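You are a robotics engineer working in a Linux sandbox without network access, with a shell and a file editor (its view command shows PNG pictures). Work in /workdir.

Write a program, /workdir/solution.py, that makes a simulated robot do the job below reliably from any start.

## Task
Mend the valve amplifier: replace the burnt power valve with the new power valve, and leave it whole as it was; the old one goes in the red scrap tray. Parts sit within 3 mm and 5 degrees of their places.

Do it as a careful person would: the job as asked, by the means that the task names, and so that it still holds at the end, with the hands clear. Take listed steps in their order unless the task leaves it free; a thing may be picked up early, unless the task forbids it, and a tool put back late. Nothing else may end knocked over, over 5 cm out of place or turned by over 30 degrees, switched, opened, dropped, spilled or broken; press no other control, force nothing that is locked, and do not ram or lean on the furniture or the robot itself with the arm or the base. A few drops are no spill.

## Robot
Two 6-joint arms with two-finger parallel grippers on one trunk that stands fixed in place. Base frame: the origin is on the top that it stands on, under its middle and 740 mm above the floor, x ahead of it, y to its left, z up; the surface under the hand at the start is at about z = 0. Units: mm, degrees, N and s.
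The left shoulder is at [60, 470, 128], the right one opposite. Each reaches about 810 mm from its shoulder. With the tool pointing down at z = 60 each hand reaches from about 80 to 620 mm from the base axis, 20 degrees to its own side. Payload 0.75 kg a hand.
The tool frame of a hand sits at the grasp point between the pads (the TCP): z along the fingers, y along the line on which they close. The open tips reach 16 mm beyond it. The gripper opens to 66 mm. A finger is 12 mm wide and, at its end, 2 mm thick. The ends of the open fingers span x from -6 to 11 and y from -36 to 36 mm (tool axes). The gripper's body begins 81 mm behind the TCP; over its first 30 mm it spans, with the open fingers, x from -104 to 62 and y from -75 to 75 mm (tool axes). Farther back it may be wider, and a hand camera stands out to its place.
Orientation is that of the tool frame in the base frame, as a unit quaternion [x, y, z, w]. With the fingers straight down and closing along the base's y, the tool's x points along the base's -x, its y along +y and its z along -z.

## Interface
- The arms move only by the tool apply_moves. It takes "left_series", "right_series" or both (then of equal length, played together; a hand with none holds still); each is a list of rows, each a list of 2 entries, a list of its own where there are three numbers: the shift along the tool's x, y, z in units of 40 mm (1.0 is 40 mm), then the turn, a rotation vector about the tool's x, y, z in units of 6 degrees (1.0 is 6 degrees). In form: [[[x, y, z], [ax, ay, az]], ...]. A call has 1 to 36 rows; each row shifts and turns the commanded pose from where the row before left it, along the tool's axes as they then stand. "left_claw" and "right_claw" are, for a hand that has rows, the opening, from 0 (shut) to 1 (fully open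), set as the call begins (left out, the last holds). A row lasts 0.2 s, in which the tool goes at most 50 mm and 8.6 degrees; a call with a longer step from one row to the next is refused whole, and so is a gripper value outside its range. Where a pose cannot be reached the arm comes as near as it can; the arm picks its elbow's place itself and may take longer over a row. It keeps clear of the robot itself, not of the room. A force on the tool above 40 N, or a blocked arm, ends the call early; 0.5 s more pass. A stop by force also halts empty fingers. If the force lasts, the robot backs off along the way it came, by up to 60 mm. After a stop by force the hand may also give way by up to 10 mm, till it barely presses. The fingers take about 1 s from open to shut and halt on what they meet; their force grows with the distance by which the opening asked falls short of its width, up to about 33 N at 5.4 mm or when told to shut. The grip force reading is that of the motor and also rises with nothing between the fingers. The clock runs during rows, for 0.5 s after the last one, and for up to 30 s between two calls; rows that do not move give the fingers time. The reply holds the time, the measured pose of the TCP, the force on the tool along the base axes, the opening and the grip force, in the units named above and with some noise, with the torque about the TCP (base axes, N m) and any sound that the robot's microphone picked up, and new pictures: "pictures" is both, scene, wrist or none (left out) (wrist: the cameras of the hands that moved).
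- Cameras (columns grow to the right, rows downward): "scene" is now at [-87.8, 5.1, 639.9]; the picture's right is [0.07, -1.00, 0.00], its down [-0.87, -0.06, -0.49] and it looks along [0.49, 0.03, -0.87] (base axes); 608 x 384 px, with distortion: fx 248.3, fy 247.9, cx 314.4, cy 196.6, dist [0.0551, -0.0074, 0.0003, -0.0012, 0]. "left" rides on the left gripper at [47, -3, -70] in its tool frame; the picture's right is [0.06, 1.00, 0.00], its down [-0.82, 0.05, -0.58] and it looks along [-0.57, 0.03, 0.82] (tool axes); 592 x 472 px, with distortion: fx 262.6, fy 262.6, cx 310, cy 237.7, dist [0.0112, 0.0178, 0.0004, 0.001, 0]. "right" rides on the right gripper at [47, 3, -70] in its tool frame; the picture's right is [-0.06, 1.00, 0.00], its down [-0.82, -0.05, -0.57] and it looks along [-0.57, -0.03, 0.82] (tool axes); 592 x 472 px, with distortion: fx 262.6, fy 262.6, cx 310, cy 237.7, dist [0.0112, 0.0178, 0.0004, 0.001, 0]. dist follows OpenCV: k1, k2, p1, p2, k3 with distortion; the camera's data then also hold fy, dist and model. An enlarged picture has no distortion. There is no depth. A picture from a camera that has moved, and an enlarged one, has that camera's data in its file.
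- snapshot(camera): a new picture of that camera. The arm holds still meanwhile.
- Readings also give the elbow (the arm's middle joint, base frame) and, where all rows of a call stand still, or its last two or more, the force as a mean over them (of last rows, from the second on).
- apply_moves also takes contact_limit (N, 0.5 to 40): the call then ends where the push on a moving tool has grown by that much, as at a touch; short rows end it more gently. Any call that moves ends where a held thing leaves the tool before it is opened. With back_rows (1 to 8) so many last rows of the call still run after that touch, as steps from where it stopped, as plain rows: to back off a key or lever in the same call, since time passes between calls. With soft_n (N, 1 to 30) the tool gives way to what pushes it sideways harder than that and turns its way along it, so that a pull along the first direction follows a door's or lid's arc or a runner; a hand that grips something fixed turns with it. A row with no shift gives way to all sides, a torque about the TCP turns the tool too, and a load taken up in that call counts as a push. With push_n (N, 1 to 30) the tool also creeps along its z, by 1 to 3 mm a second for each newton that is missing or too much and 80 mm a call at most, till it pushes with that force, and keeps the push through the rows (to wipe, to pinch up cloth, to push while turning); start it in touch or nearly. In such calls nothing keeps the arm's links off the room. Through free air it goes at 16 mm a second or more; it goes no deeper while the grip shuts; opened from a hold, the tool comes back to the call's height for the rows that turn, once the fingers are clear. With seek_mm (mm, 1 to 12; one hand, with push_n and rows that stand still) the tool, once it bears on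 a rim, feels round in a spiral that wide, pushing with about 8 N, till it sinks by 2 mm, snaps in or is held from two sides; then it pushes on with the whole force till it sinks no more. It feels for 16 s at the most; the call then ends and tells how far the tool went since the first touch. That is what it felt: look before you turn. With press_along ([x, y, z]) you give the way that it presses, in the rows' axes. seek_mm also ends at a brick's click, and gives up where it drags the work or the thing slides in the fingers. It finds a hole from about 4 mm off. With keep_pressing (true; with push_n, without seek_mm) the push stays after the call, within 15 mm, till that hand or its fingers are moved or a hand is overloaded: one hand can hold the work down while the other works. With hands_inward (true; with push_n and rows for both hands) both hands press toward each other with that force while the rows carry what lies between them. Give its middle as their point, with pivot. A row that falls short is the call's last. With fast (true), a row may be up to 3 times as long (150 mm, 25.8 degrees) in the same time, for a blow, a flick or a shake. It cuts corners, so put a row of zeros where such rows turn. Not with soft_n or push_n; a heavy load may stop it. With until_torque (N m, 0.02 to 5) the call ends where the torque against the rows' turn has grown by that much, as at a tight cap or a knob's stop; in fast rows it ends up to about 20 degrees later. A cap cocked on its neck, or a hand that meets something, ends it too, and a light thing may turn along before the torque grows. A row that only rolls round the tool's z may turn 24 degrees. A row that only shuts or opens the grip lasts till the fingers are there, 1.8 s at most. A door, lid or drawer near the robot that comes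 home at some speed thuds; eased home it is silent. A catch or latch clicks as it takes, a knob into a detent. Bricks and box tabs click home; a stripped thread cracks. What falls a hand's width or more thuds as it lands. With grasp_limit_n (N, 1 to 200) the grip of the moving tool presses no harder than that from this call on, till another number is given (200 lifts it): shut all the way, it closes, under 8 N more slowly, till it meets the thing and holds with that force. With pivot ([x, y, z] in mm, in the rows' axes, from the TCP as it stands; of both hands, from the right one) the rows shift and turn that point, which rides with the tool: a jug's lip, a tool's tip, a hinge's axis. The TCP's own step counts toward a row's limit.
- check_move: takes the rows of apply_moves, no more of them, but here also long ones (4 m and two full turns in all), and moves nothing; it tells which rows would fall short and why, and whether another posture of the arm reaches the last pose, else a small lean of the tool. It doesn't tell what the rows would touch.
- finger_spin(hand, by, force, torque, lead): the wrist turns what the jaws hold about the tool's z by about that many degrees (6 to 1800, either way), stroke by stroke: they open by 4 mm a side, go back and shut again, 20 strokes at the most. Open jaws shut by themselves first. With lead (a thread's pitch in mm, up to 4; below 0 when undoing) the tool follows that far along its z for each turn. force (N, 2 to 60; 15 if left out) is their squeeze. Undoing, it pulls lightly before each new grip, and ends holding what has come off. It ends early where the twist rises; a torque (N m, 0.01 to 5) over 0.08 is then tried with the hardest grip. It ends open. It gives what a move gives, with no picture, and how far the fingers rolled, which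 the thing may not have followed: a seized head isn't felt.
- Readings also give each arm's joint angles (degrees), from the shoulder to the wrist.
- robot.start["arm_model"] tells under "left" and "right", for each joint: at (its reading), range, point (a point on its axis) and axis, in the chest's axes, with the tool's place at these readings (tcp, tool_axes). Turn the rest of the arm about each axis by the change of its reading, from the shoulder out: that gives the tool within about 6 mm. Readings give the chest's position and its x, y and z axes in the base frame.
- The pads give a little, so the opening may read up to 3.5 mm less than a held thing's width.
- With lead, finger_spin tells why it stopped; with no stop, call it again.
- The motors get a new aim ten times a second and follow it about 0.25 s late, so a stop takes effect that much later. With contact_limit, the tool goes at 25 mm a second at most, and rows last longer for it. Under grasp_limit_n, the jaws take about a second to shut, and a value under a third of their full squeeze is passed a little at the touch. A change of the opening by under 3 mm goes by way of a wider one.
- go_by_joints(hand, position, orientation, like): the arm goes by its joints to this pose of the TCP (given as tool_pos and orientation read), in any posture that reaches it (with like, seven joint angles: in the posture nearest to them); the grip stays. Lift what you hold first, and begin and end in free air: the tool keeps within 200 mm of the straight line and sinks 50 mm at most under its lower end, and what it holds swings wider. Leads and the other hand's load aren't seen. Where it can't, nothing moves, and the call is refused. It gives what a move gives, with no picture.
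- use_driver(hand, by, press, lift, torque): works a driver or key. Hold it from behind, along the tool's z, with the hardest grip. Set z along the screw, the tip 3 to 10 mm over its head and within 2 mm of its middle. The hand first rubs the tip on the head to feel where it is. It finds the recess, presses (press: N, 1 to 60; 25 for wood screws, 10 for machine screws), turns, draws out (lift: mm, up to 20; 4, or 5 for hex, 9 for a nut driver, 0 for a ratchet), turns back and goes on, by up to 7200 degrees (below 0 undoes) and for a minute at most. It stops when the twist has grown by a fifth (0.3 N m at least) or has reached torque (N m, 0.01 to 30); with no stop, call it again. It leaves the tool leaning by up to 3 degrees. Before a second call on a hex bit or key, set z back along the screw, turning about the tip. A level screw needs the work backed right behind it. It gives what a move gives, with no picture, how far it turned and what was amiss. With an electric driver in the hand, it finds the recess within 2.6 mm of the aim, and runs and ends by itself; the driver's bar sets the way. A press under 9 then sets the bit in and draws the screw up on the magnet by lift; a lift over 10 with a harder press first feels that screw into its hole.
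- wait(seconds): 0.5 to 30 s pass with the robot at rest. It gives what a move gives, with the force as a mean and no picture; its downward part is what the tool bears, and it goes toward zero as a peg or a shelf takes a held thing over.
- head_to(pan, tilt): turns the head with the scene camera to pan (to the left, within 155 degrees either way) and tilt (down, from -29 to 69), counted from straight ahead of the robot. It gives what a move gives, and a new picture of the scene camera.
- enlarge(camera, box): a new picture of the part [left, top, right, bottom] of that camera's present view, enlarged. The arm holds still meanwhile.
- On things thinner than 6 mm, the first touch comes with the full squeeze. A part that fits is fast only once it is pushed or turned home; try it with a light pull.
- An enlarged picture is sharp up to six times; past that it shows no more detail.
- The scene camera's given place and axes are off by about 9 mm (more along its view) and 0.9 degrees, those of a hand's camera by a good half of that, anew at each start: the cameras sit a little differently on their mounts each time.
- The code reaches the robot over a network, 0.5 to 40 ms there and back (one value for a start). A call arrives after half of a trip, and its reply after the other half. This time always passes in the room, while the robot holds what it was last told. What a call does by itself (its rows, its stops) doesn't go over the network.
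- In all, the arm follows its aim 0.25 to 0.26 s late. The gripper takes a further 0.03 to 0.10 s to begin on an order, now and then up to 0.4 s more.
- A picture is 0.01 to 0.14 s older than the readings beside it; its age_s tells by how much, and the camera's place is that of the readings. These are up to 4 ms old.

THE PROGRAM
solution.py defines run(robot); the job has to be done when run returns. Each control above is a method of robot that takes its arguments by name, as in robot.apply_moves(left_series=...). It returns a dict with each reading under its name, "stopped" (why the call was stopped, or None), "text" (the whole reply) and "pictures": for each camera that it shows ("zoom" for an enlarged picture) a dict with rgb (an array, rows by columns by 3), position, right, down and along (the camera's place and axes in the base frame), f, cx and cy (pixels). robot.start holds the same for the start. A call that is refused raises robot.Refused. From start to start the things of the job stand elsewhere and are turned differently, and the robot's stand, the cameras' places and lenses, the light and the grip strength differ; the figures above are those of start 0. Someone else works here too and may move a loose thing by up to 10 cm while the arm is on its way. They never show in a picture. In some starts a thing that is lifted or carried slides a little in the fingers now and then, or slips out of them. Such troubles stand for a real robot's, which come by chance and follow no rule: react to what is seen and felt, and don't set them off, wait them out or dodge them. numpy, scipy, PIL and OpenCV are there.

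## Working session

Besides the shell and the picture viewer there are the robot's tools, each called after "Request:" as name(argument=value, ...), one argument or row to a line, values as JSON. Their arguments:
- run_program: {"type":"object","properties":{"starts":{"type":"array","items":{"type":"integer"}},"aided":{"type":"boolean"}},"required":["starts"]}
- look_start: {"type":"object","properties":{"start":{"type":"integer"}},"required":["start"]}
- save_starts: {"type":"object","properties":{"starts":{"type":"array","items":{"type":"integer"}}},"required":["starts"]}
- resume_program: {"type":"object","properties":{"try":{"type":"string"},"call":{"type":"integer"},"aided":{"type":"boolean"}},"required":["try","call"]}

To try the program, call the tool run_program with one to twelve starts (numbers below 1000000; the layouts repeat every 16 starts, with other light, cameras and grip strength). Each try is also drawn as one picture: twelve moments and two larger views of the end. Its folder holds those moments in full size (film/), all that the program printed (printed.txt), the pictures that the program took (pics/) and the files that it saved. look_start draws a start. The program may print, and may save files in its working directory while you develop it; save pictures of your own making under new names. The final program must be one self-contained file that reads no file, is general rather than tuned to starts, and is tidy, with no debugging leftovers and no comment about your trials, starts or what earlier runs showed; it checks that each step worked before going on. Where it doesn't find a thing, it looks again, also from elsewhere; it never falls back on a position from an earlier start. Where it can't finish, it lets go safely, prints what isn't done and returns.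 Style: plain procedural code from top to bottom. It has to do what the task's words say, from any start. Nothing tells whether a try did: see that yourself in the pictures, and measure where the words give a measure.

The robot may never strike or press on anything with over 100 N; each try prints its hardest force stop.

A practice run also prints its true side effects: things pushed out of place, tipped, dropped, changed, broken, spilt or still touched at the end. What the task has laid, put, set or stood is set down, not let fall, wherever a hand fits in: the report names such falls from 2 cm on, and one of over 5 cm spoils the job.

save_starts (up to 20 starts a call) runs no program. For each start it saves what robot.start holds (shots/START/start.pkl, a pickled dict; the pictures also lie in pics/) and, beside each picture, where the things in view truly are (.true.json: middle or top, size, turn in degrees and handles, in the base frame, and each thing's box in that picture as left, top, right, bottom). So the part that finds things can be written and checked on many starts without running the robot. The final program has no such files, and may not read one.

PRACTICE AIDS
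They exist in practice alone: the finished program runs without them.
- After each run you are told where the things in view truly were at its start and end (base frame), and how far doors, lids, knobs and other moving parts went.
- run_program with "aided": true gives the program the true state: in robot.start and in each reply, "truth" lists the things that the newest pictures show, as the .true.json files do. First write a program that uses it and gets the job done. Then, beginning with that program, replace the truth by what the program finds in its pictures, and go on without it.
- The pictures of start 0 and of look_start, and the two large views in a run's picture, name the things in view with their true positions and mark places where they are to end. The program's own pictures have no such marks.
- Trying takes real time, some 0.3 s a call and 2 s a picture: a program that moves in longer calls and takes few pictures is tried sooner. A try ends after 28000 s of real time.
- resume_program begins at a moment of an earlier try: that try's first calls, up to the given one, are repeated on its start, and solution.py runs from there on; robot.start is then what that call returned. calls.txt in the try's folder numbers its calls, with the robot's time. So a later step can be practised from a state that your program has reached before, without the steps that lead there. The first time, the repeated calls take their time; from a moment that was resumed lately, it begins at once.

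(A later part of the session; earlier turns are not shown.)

View /workdir/v/g0.png

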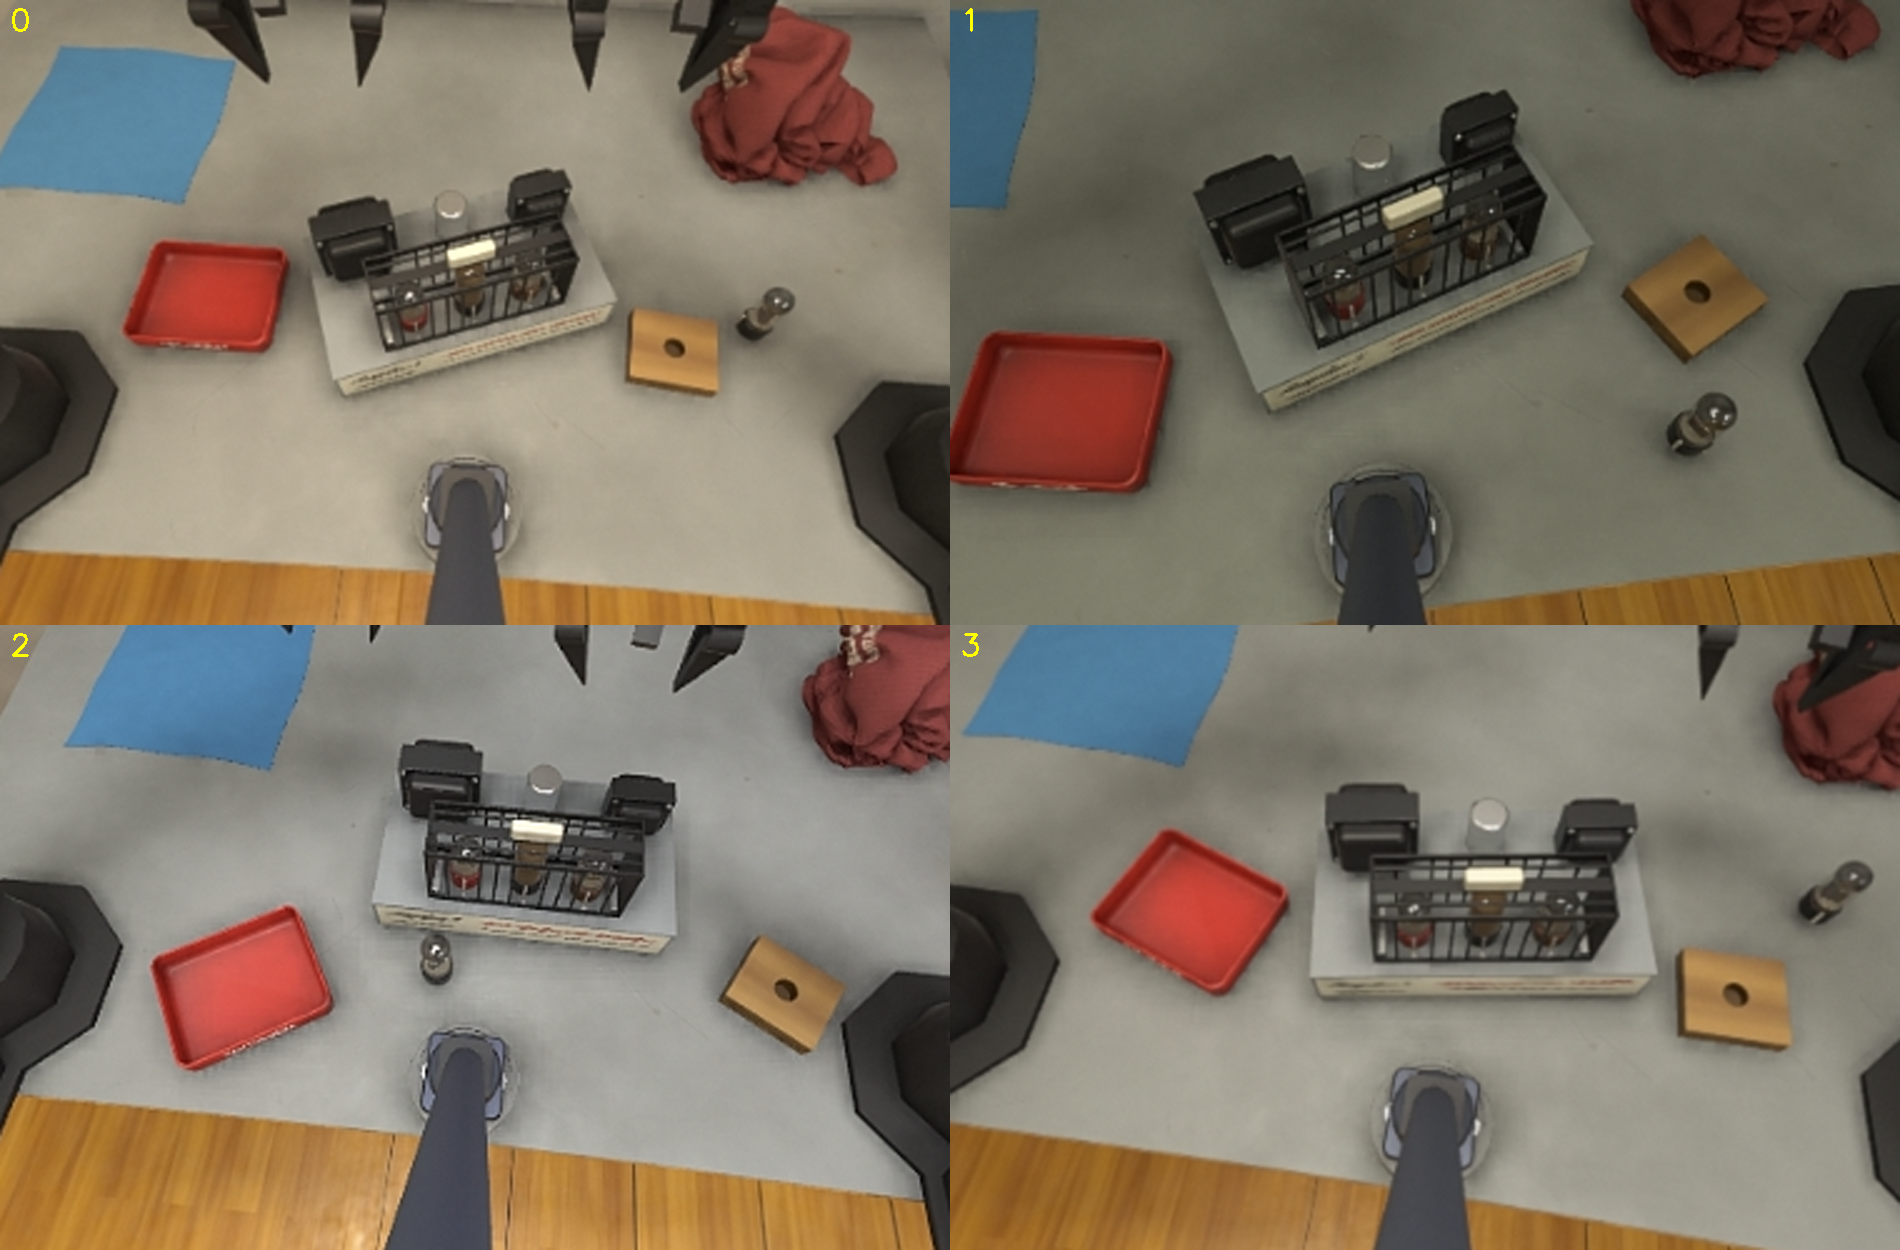

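View /workdir/v/g3.png

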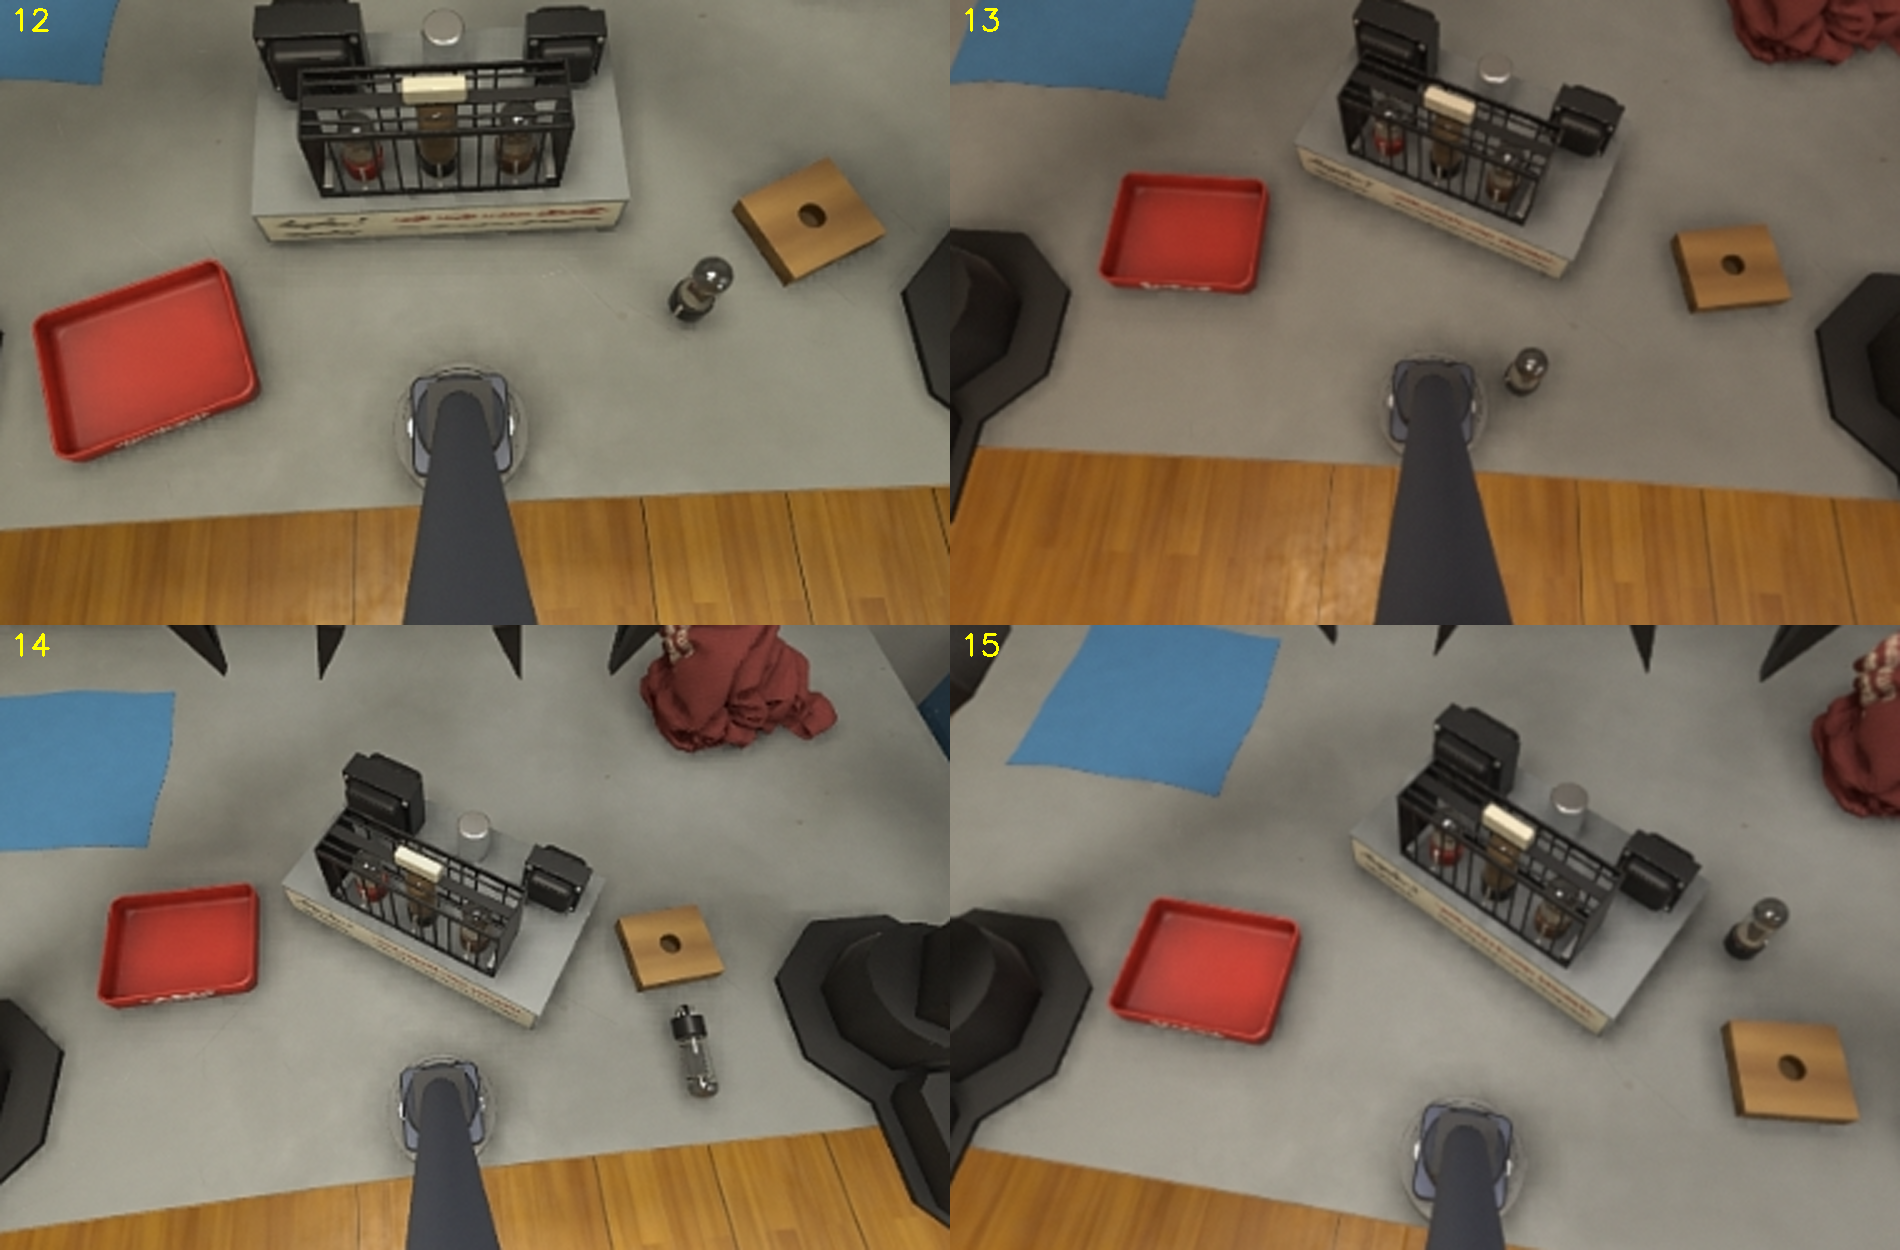

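```bash
cd /workdir; cat > solution.py <<'EOF'
import numpy as np, cv2
def run(robot):
    T={t['name']:t for t in robot.start['truth'] if 'box' in t} if isinstance(robot.start['truth'],list) else None
    print(robot.start['truth'])
    p=robot.start['pictures']['scene']
    def proj(P):
        d=np.array(P)-p['position']
        return p['cx']+p['f']*d@p['right']/(d@p['along']), p['cy']+p['f']*d@p['down']/(d@p['along'])
    def z(P,w):
        u,v=proj(P)
        r=robot.enlarge(camera='scene',box=[int(u-w),int(v-w*0.63),int(u+w),int(v+w*0.63)])
        print({k:(v if k!='rgb' else v.shape) for k,v in r['pictures']['zoom'].items()}, r['time_s'] if 'time_s' in r else None)
        print(r['text'])
    T={t['name']:t for t in robot.start['truth'] if 'centre' in t}
    z(T['grey valve amplifier']['centre'],80)
    c=np.array(T['grey valve amplifier']['centre']); a=np.radians(T['grey valve amplifier']['yaw'])
    ex=np.array([np.cos(a),np.sin(a),0]);ey=np.array([-np.sin(a),np.cos(a),0])
    z(c-85*ey+60*ex-[0,0,30],40)
    z(c-85*ey-70*ex-[0,0,30],40)
    z(T['burnt power valve']['centre'],40)
    z(T['new power valve']['centre'],40)
    z(T['wooden valve holder']['centre'],40)
    z(T['red scrap tray']['centre'],50)
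EOF
```

```text
(no output)
```

Request:
run_program(
  starts=[12,14],
  aided=true,
)

```text
start 12: the program ran to its end; ended at 0 s after 7 calls; force stops 0; side effects: none; picture: runs/002_start12/film.png
truly, at the start (base frame, mm): grey valve amplifier middle [255.0, 8.0, 67.0], turned -90.0 degrees; red driver valve middle [210.0, 68.0, 90.0], turned -90.0 degrees; new power valve middle [97.0, -190.0, 46.0], turned -144.0 degrees; brown rectifier valve middle [210.0, -52.0, 94.0], turned -90.0 degrees; black valve cage middle [210.0, 8.0, 118.0], turned -90.0 degrees; burnt power valve middle [210.0, 8.0, 98.0], turned -90.0 degrees; red scrap tray top [71.0, 244.0, 4.0], turned -72.0 degrees; wooden valve holder middle [166.0, -301.0, 12.0], turned -66.0 degrees; red scrap tray middle [71.0, 244.0, 15.0], turned -72.0 degrees; red t-shirt middle [512.0, -423.0, 44.0], its own corners (two of the hem, then the upper outer ends) [[418.0, -430.0, 3.0], [522.0, -404.0, 2.0], [431.0, -551.0, 12.0], [443.0, -363.0, 1.0]], the middle of its top edge [622.0, -455.0, 5.0], 12% lying open; blue polishing cloth middle [472.0, 438.0, 1.0], its own corners [[344.0, 569.0, 2.0], [339.0, 320.0, 1.0], [592.0, 312.0, 1.0], [596.0, 562.0, 1.0]], 100% lying open
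truly, at the end (base frame, mm): grey valve amplifier middle [255.0, 8.0, 67.0], turned -90.0 degrees; red driver valve middle [210.0, 68.0, 90.0], turned -90.0 degrees; new power valve middle [97.0, -190.0, 46.0], turned -144.0 degrees; brown rectifier valve middle [210.0, -52.0, 94.0], turned -90.0 degrees; black valve cage middle [210.0, 8.0, 118.0], turned -90.0 degrees; burnt power valve middle [210.0, 8.0, 98.0], turned -90.0 degrees; red scrap tray top [71.0, 244.0, 4.0], turned -72.0 degrees; wooden valve holder middle [166.0, -301.0, 12.0], turned -66.0 degrees; red scrap tray middle [71.0, 244.0, 15.0], turned -72.0 degrees; red t-shirt middle [512.0, -423.0, 44.0], its own corners (two of the hem, then the upper outer ends) [[418.0, -430.0, 3.0], [522.0, -404.0, 2.0], [431.0, -551.0, 12.0], [443.0, -363.0, 1.0]], the middle of its top edge [622.0, -455.0, 5.0], 12% lying open; blue polishing cloth middle [472.0, 438.0, 1.0], its own corners [[344.0, 569.0, 2.0], [339.0, 320.0, 1.0], [592.0, 312.0, 1.0], [596.0, 562.0, 1.0]], 100% lying open
1.0, 12.0], [443.0, -363.0, 1.0]], 'lies_open': 0.12, 'neck': [622.0, -455.0, 5.0]}, {'name': 'blue polishing cloth', 'centre': [472.0, 438.0, 1.0], 'corners': [[339.0, 320.0, 1.0], [592.0, 312.0, 1.0], [596.0, 562.0, 1.0], [344.0, 569.0, 2.0]], 'top_z': 3.0, 'own_corners': [[344.0, 569.0, 2.0], [339.0, 320.0, 1.0], [592.0, 312.0, 1.0], [596.0, 562.0, 1.0]], 'lies_open': 1.0}]
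{'position': array([-99.5,  -2.5, 630.3]), 'right': array([-0.0416, -0.9991,  0.    ]), 'down': array([-0.9312,  0.0388, -0.3624]), 'along': array([ 0.362 , -0.0151, -0.932 ]), 'f': 1173.7, 'cx': 350.4, 'cy': 418.2, 'age_s': 0.038, 'rgb': (384, 608, 3)} None
3.82 times; it has an f, cx and cy of its own
{'position': array([-99.5,  -2.5, 630.3]), 'right': array([-0.0415, -0.9991,  0.    ]), 'down': array([-0.9312,  0.0387, -0.3624]), 'along': array([ 0.362, -0.015, -0.932]), 'f': 2339.1, 'cx': 170.4, 'cy': 333.4, 'age_s': 0.044, 'rgb': (384, 608, 3)} None
7.60 times; it has an f, cx and cy of its own
{'position': array([-99.5,  -2.5, 630.3]), 'right': array([-0.0415, -0.9991,  0.    ]), 'down': array([-0.9312,  0.0386, -0.3624]), 'along': array([ 0.362, -0.015, -0.932]), 'f': 2316.8, 'cx': 636.7, 'cy': 313.2, 'age_s': 0.041, 'rgb': (384, 608, 3)} None
7.53 times; it has an f, cx and cy of its own
{'position': array([-99.5,  -2.5, 630.3]), 'right': array([-0.0414, -0.9991,  0.    ]), 'down': array([-0.9312,  0.0386, -0.3624]), 'along': array([ 0.362, -0.015, -0.932]), 'f': 2341.5, 'cx': 397.8, 'cy': 561.2, 'age_s': 0.048, 'rgb': (384, 608, 3)} None
7.61 times; it has an f, cx and cy of its own
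{'position': array([-99.5,  -2.5, 630.3]), 'right': array([-0.0414, -0.9991,  0.    ]), 'down': array([-0.9312,  0.0386, -0.3624]), 'along': array([ 0.362, -0.015, -0.932]), 'f': 2361.8, 'cx': -372.4, 'cy': 112.4, 'age_s': 0.044, 'rgb': (384, 608, 3)} None
7.68 times; it has an f, cx and cy of its own
{'position': array([-99.5,  -2.5, 630.3]), 'right': array([-0.0414, -0.9991,  0.    ]), 'down': array([-0.9312,  0.0386, -0.3624]), 'along': array([ 0.362, -0.015, -0.932]), 'f': 2369.5, 'cx': -683.9, 'cy': 319.7, 'age_s': 0.041, 'rgb': (384, 608, 3)} None
7.70 times; it has an f, cx and cy of its own
{'position': array([-99.5,  -2.5, 630.3]), 'right': array([-0.0414, -0.9991,  0.    ]), 'down': array([-0.9312,  0.0386, -0.3624]), 'along': array([ 0.362, -0.015, -0.932]), 'f': 1881.0, 'cx': 1053.3, 'cy': -26.3, 'age_s': 0.048, 'rgb': (384, 608, 3)} None
6.12 times; it has an f, cx and cy of its own

start 14: the program ran to its end; ended at 0 s after 7 calls; force stops 0; side effects: none; picture: runs/002_start14/film.png
truly, at the start (base frame, mm): grey valve amplifier middle [225.0, -24.0, 67.0], turned -124.0 degrees; red driver valve middle [221.0, 51.0, 90.0], turned -124.0 degrees; new power valve middle [33.0, -255.0, 15.0], turned -95.0 degrees; brown rectifier valve middle [154.0, -48.0, 94.0], turned -124.0 degrees; black valve cage middle [187.0, 2.0, 118.0], turned -124.0 degrees; burnt power valve middle [187.0, 2.0, 98.0], turned -124.0 degrees; red scrap tray top [201.0, 259.0, 4.0], turned -89.0 degrees; wooden valve holder middle [146.0, -260.0, 12.0], turned -85.0 degrees; red scrap tray middle [201.0, 259.0, 15.0], turned -89.0 degrees
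truly, at the end (base frame, mm): grey valve amplifier middle [225.0, -24.0, 67.0], turned -124.0 degrees; red driver valve middle [221.0, 51.0, 90.0], turned -124.0 degrees; new power valve middle [33.0, -255.0, 15.0], turned -95.0 degrees; brown rectifier valve middle [154.0, -48.0, 94.0], turned -124.0 degrees; black valve cage middle [187.0, 2.0, 118.0], turned -124.0 degrees; burnt power valve middle [187.0, 2.0, 98.0], turned -124.0 degrees; red scrap tray top [201.0, 259.0, 4.0], turned -89.0 degrees; wooden valve holder middle [146.0, -260.0, 12.0], turned -85.0 degrees; red scrap tray middle [201.0, 259.0, 15.0], turned -89.0 degrees
rap tray', 'top': [201.0, 259.0, 4.0], 'size': [140.0, 110.0], 'yaw': -89.0}, {'name': 'wooden valve holder', 'centre': [146.0, -260.0, 12.0], 'size': [90.0, 80.0, 23.0], 'yaw': -85.0, 'tilt': 0, 'foot_top_z': [0.0, 23.0]}, {'name': 'red scrap tray', 'centre': [201.0, 259.0, 15.0], 'size': [150.0, 120.0, 30.0], 'yaw': -89.0, 'tilt': 0, 'foot_top_z': [0.0, 30.0]}]
{'position': array([-90.4,  -8.3, 637.8]), 'right': array([-0.1176, -0.9931,  0.    ]), 'down': array([-0.8781,  0.104 , -0.467 ]), 'along': array([ 0.4637, -0.0549, -0.8843]), 'f': 937.5, 'cx': 335.0, 'cy': 211.3, 'age_s': 0.038, 'rgb': (384, 608, 3)} None
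3.81 times; it has an f, cx and cy of its own
{'position': array([-90.4,  -8.3, 637.8]), 'right': array([-0.1176, -0.9931,  0.    ]), 'down': array([-0.8781,  0.104 , -0.467 ]), 'along': array([ 0.4637, -0.0549, -0.8843]), 'f': 1858.7, 'cx': 329.3, 'cy': -78.7, 'age_s': 0.045, 'rgb': (384, 608, 3)} None
7.55 times; it has an f, cx and cy of its own
{'position': array([-90.4,  -8.3, 637.8]), 'right': array([-0.1176, -0.9931,  0.    ]), 'down': array([-0.8781,  0.104 , -0.467 ]), 'along': array([ 0.4637, -0.0549, -0.8843]), 'f': 1887.7, 'cx': 657.0, 'cy': 81.3, 'age_s': 0.018, 'rgb': (384, 608, 3)} None
7.66 times; it has an f, cx and cy of its own
{'position': array([-90.4,  -8.3, 637.8]), 'right': array([-0.1176, -0.9931,  0.    ]), 'down': array([-0.8781,  0.104 , -0.467 ]), 'along': array([ 0.4637, -0.0549, -0.8843]), 'f': 1876.3, 'cx': 443.1, 'cy': 166.0, 'age_s': 0.048, 'rgb': (384, 608, 3)} None
7.62 times; it has an f, cx and cy of its own
{'position': array([-90.4,  -8.3, 637.8]), 'right': array([-0.1176, -0.9931,  0.    ]), 'down': array([-0.8781,  0.104 , -0.467 ]), 'along': array([ 0.4637, -0.0549, -0.8843]), 'f': 1894.6, 'cx': -384.9, 'cy': -276.3, 'age_s': 0.021, 'rgb': (384, 608, 3)} None
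7.69 times; it has an f, cx and cy of its own
{'position': array([-90.4,  -8.3, 637.8]), 'right': array([-0.1176, -0.9931,  0.    ]), 'down': array([-0.8781,  0.104 , -0.467 ]), 'along': array([ 0.4637, -0.0549, -0.8843]), 'f': 1858.7, 'cx': -299.0, 'cy': 34.4, 'age_s': 0.028, 'rgb': (384, 608, 3)} None
7.55 times; it has an f, cx and cy of its own
{'position': array([-90.4,  -8.3, 637.8]), 'right': array([-0.1176, -0.9931,  0.    ]), 'down': array([-0.8781,  0.104 , -0.467 ]), 'along': array([ 0.4637, -0.0549, -0.8843]), 'f': 1507.4, 'cx': 967.2, 'cy': 52.4, 'age_s': 0.034, 'rgb': (384, 608, 3)} None
6.12 times; it has an f, cx and cy of its own
```

```bash
cd /workdir; ls -R runs/002_start12 | head -60; cat > mont.py <<'EOF'
import sys, cv2, numpy as np, os
def mont(files,out,cols=3,scale=1.0,label=True):
    ims=[cv2.imread(f) if isinstance(f,str) else f for f in files]
    ims=[cv2.resize(i,None,fx=scale,fy=scale,interpolation=cv2.INTER_AREA if scale<1 else cv2.INTER_CUBIC) for i in ims]
    h=max(i.shape[0] for i in ims); w=max(i.shape[1] for i in ims)
    rows=(len(ims)+cols-1)//cols
    M=np.zeros((rows*h,cols*w,3),np.uint8)
    for k,i in enumerate(ims):
        r,c=divmod(k,cols); M[r*h:r*h+i.shape[0],c*w:c*w+i.shape[1]]=i
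        if label and isinstance(files[k],str): cv2.putText(M,'/'.join(files[k].replace('/pics','').split('/')[-2:])[:-4],(c*w+4,r*h+14),0,0.45,(0,255,255),1)
    cv2.imwrite(out,M)
if __name__=='__main__':
    mont(sys.argv[4:],sys.argv[1],int(sys.argv[2]),float(sys.argv[3]))
EOF
python3 mont.py v/m.png 3 1 runs/002_start12/pics/*zoom*.png runs/002_start14/pics/*5_zoom*.png runs/002_start14/pics/*4_zoom*.png
```

```text
runs/002_start12:
calls.txt
film
film.png
pics
printed.txt
solution.py

runs/002_start12/film:
00_0s.png
01_0s.png
02_0s.png
03_0s.png
04_0s.png
05_0s.png
06_0s.png
07_0s.png
08_0s.png
09_0s.png
10_0s.png
11_0s.png

runs/002_start12/pics:
000_left.json
000_left.png
000_right.json
000_right.png
000_scene.json
000_scene.png
001_zoom.json
001_zoom.png
002_zoom.json
002_zoom.png
003_zoom.json
003_zoom.png
004_zoom.json
004_zoom.png
005_zoom.json
005_zoom.png
006_zoom.json
006_zoom.png
007_zoom.json
007_zoom.png
```

View /workdir/v/m.png

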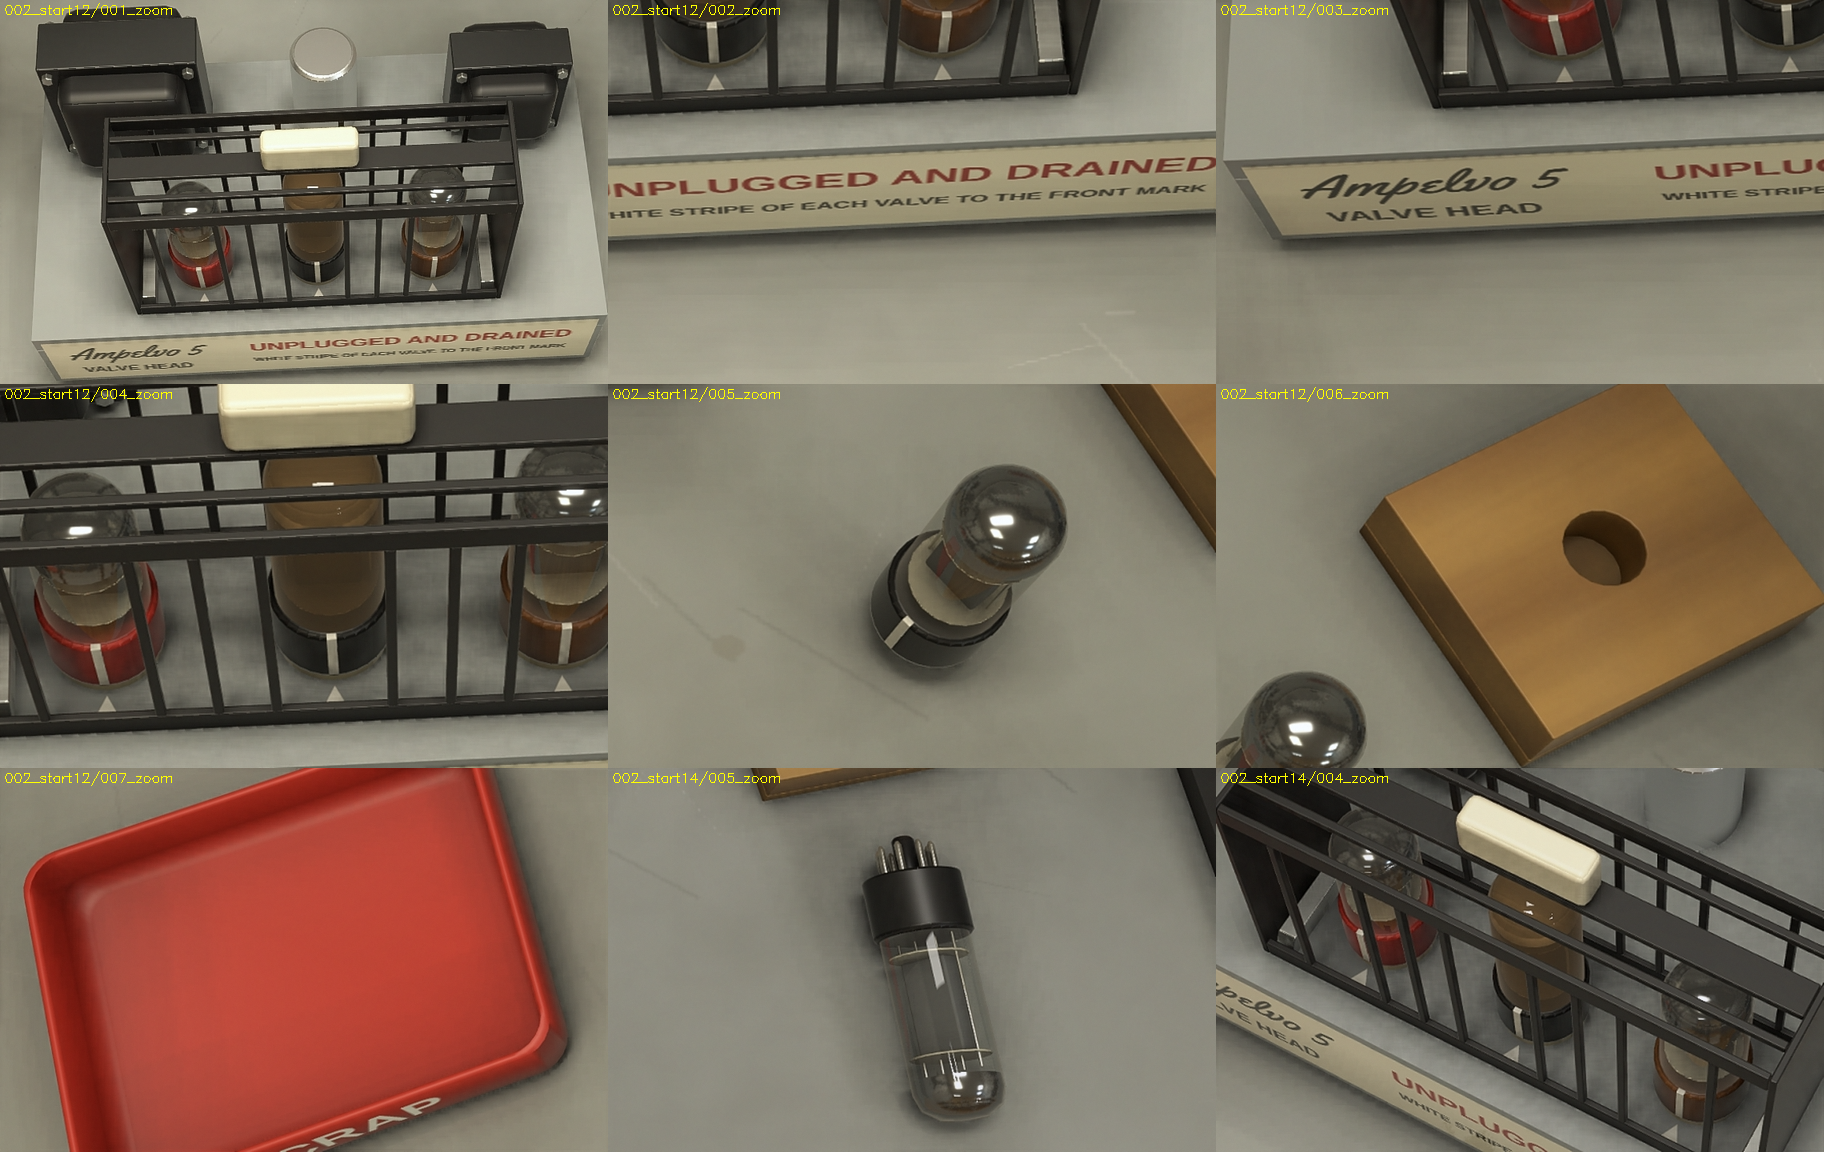

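View /workdir/runs/002_start12/film.png

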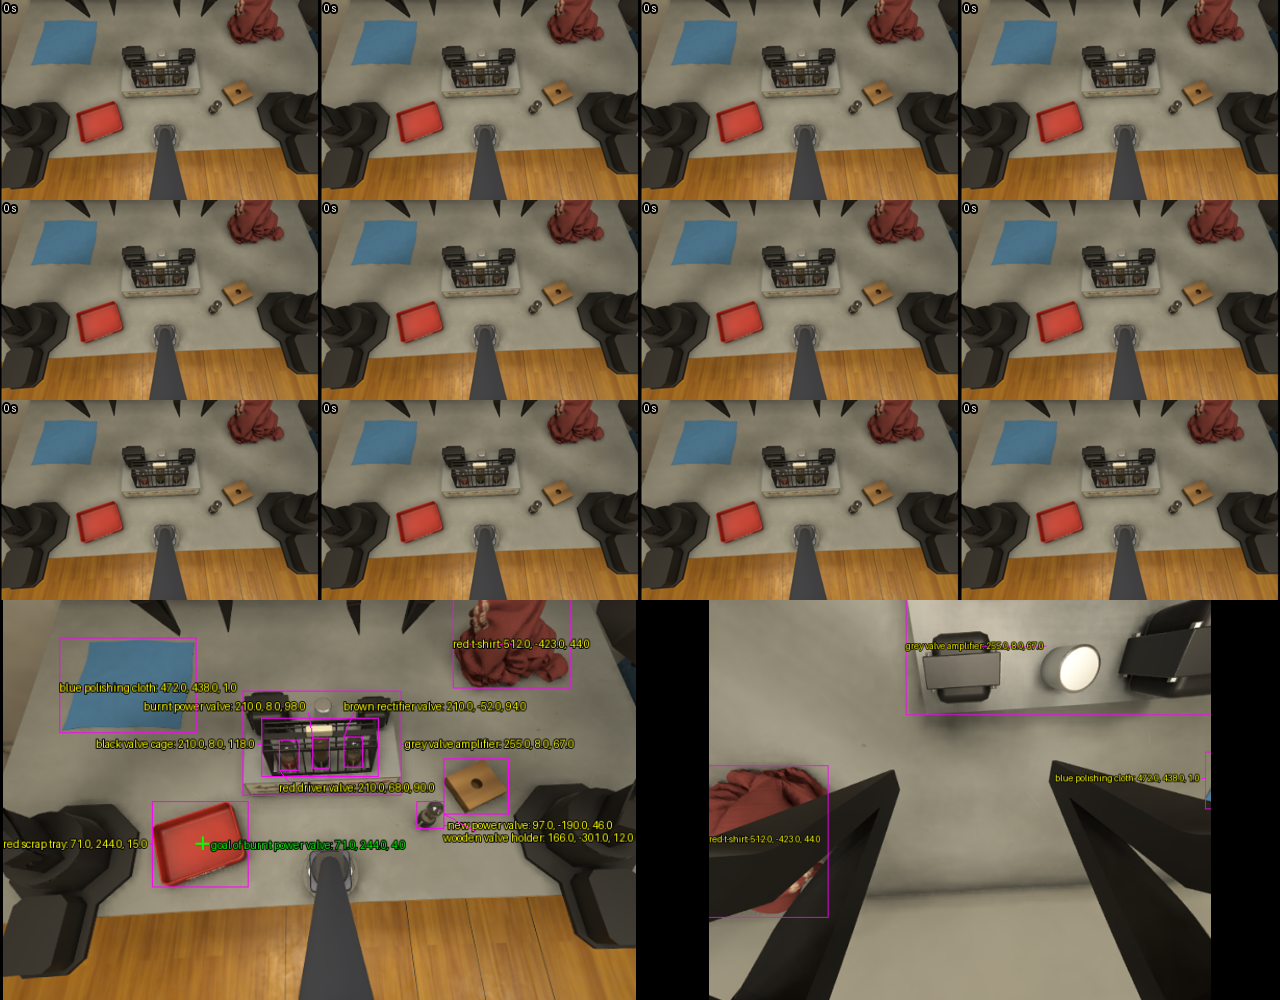

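```bash
cd /workdir; cat runs/002_start12/calls.txt; python3 mont.py v/m.png 2 0.5 v/g1.png v/g2.png; python3 -c "import mujoco" ; pip list 2>/dev/null | head -30
```

```text
1 0.0 s enlarge
2 0.1 s enlarge
3 0.1 s enlarge
4 0.1 s enlarge
5 0.2 s enlarge
6 0.2 s enlarge
7 0.2 s enlarge
```

View /workdir/v/m.png

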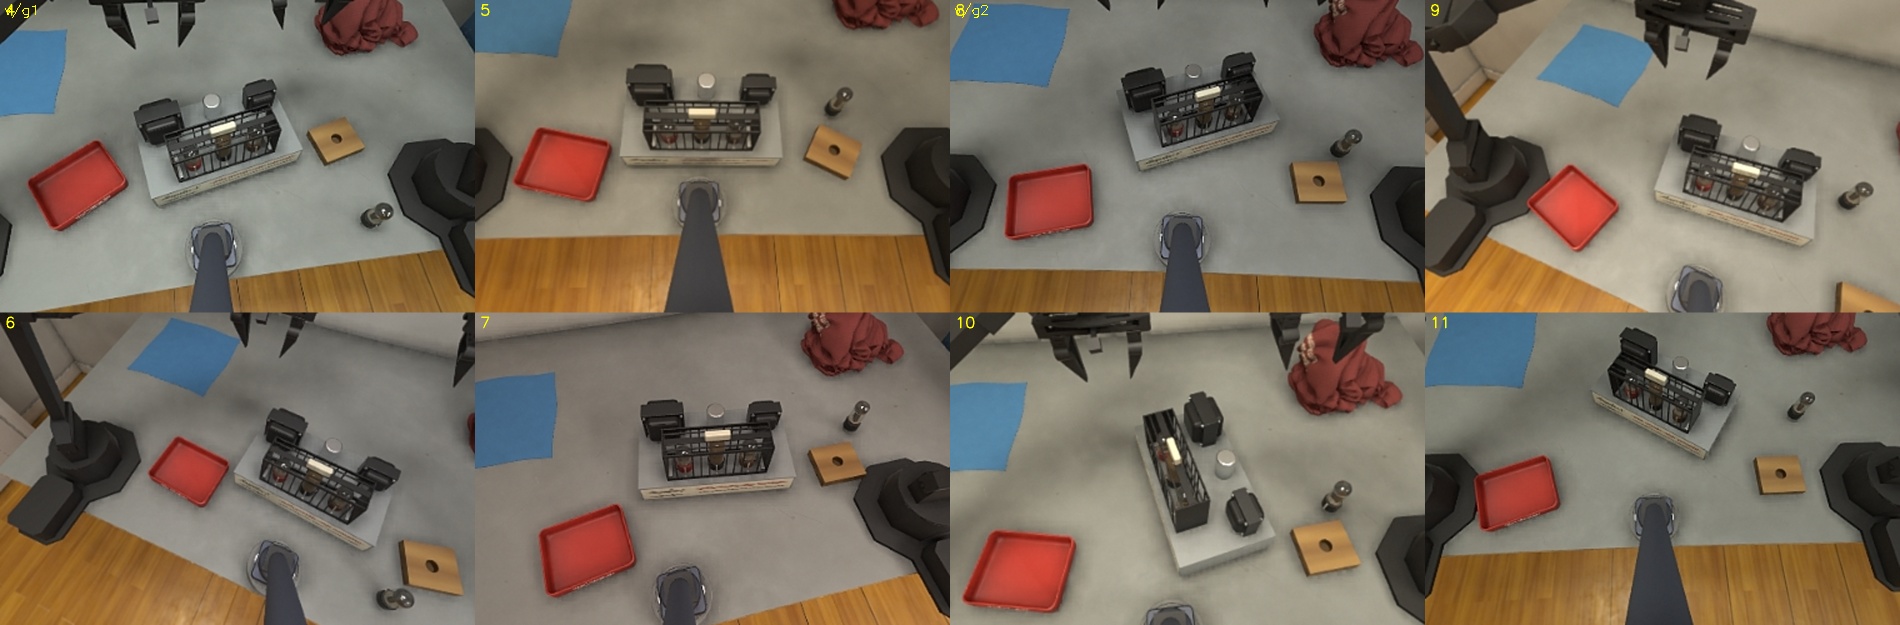

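```bash
cd /workdir; cat > base.py <<'EOF'
import numpy as np, cv2, pickle, time
from scipy.spatial.transform import Rotation as Rot
class Rec:
    def __init__(s,robot):
        s.r=robot; s.log=[('start',{},s.strip(robot.start))]; s.last=robot.start; s.Refused=robot.Refused; s.start=robot.start
    def strip(s,o):
        o=dict(o)
        if o.get('pictures'): o['pictures']={c:{k:v for k,v in p.items() if k!='rgb'} for c,p in o['pictures'].items()}
        return o
    def __getattr__(s,n):
        def f(**k):
            t=time.time()
            o=getattr(s.r,n)(**k)
            q=s.strip(o); q['real']=time.time()-t
            s.log.append((n,k,q))
            if 'left_tool_pos' in o: s.last=o
            pickle.dump(s.log,open('log.pkl','wb'))
            return o
        return f
def T(R=None,p=(0,0,0)):
    M=np.eye(4)
    if R is not None: M[:3,:3]=R
    M[:3,3]=p; return M
def rot(ax,deg): return Rot.from_euler(ax,deg,degrees=True).as_matrix()
def pose(o,h): return T(Rot.from_quat(o[h+'_orientation']).as_matrix(),o[h+'_tool_pos'])
DOWN=np.diag([-1.,1,-1])
def rows(A,B,mm=30,deg=7):
    rv=Rot.from_matrix(A[:3,:3].T@B[:3,:3]).as_rotvec(degrees=True)
    d=B[:3,3]-A[:3,3]
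    n=max(1,int(np.ceil(max(np.linalg.norm(d)/mm,np.linalg.norm(rv)/deg))))
    out=[];R=A[:3,:3]
    for i in range(n):
        out.append([(R.T@d/n/40).tolist(),(rv/n/6).tolist()])
        R=R@Rot.from_rotvec(rv/n,degrees=True).as_matrix()
    return out
def err(A,B): return np.round(np.r_[B[:3,3]-A[:3,3],Rot.from_matrix(B[:3,:3]@A[:3,:3].T).as_rotvec(degrees=True)],1)
CMD={}
def go(r,h,B,mm=30,deg=7,**k):
    A=CMD.get(h)
    if A is None: A=pose(r.last,h)
    R=rows(A,B,mm,deg)
    for i in range(0,len(R),36):
        o=r.apply_moves(**{h+'_series':R[i:i+36]},**k)
        if o['stopped']: print('STOP',o['stopped']); break
    CMD[h]=B
    return o
def still(r,h,n=1,**k): return r.apply_moves(**{h+'_series':[[[0,0,0],[0,0,0]]]*n},**k)
def truth(o): return {t['name'].split()[0]+('_tray' if 'tray' in t['name'] else ''):t for t in o['truth'] if 'centre' in t and 'size' in t}
def zoom(r,cam,p,P,w):
    d=np.array(P)-p['position']
    u,v=p['cx']+p['f']*d@p['right']/(d@p['along']), p['cy']+p['f']*d@p['down']/(d@p['along'])
    W,H=(608,384) if cam=='scene' else (592,472)
    h=w*H/W
    u=np.clip(u,w,W-w);v=np.clip(v,h,H-h)
    return r.enlarge(camera=cam,box=[int(u-w),int(v-h),int(u+w),int(v+h)])
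EOF
cat > e1.py <<'EOF'
def run(robot):
    r=Rec(robot); t=truth(r.start)
    f=open('out.txt','w')
    c=np.array(t['black']['centre'])
    r.head_to(pan=0,tilt=62)
    go(r,'right',T(DOWN,[300,-400,300]))
    h='left'
    for k in range(2):
        o=still(r,h,2); print(err(pose(r.start,h),pose(o,h)),file=f)
    print(o['text'],file=f)
    for yaw,pitch,d in [(0,0,(0,0,280)),(0,0,(-60,0,260)),(-45,0,(0,30,270)),(-90,0,(0,0,280)),(-90,0,(0,0,230)),(-90,0,(0,100,250)),(-135,0,(60,50,270)),(-180,0,(100,0,270)),(-90,0,(40,60,300)),(0,0,(0,0,300)),(45,0,(0,-30,270)),(90,0,(0,-30,260)),(90,0,(0,0,220))]:
        B=T(rot('z',yaw)@DOWN@rot('y',pitch),[c[0]+d[0],c[1]+d[1],d[2]])
        o=go(r,h,B,pictures='none')
        e0=err(B,pose(o,h))
        o=still(r,h,2,pictures='both')
        print(len(r.log)-1,yaw,d,e0,err(B,pose(o,h)),o[h+'_joint angles'],o[h+'_contact_force'],file=f)
        zoom(r,h,o['pictures'][h],t['grey']['centre'],170)
    print([(n,round(q.get('real',0),1)) for n,k,q in r.log],file=f)
    f.close()
EOF
cat base.py e1.py > solution.py
```

```text
(no output)
```

Request:
run_program(
  starts=[12],
  aided=true,
)

```text
start 12: the program ran to its end; ended at 42 s after 43 calls; force stops 0; side effects: none; picture: runs/003_start12/film.png
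truly, at the start (base frame, mm): grey valve amplifier middle [255.0, 8.0, 67.0], turned -90.0 degrees; red driver valve middle [210.0, 68.0, 90.0], turned -90.0 degrees; new power valve middle [97.0, -190.0, 46.0], turned -144.0 degrees; brown rectifier valve middle [210.0, -52.0, 94.0], turned -90.0 degrees; black valve cage middle [210.0, 8.0, 118.0], turned -90.0 degrees; burnt power valve middle [210.0, 8.0, 98.0], turned -90.0 degrees; red scrap tray top [71.0, 244.0, 4.0], turned -72.0 degrees; wooden valve holder middle [166.0, -301.0, 12.0], turned -66.0 degrees; red scrap tray middle [71.0, 244.0, 15.0], turned -72.0 degrees; red t-shirt middle [512.0, -423.0, 44.0], its own corners (two of the hem, then the upper outer ends) [[418.0, -430.0, 3.0], [522.0, -404.0, 2.0], [431.0, -551.0, 12.0], [443.0, -363.0, 1.0]], the middle of its top edge [622.0, -455.0, 5.0], 12% lying open; blue polishing cloth middle [472.0, 438.0, 1.0], its own corners [[344.0, 569.0, 2.0], [339.0, 320.0, 1.0], [592.0, 312.0, 1.0], [596.0, 562.0, 1.0]], 100% lying open
truly, at the end (base frame, mm): grey valve amplifier middle [255.0, 8.0, 67.0], turned -90.0 degrees; red driver valve middle [210.0, 68.0, 90.0], turned -90.0 degrees; new power valve middle [97.0, -190.0, 46.0], turned -144.0 degrees; brown rectifier valve middle [210.0, -52.0, 94.0], turned -90.0 degrees; black valve cage middle [210.0, 8.0, 118.0], turned -90.0 degrees; burnt power valve middle [210.0, 8.0, 98.0], turned -90.0 degrees; red scrap tray top [71.0, 244.0, 4.0], turned -72.0 degrees; wooden valve holder middle [166.0, -301.0, 12.0], turned -66.0 degrees; red t-shirt middle [512.0, -423.0, 44.0], its own corners (two of the hem, then the upper outer ends) [[418.0, -430.0, 3.0], [522.0, -404.0, 2.0],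 [431.0, -551.0, 12.0], [443.0, -363.0, 1.0]], the middle of its top edge [622.0, -455.0, 5.0], 12% lying open; red scrap tray middle [71.0, 244.0, 15.0], turned -72.0 degrees
```

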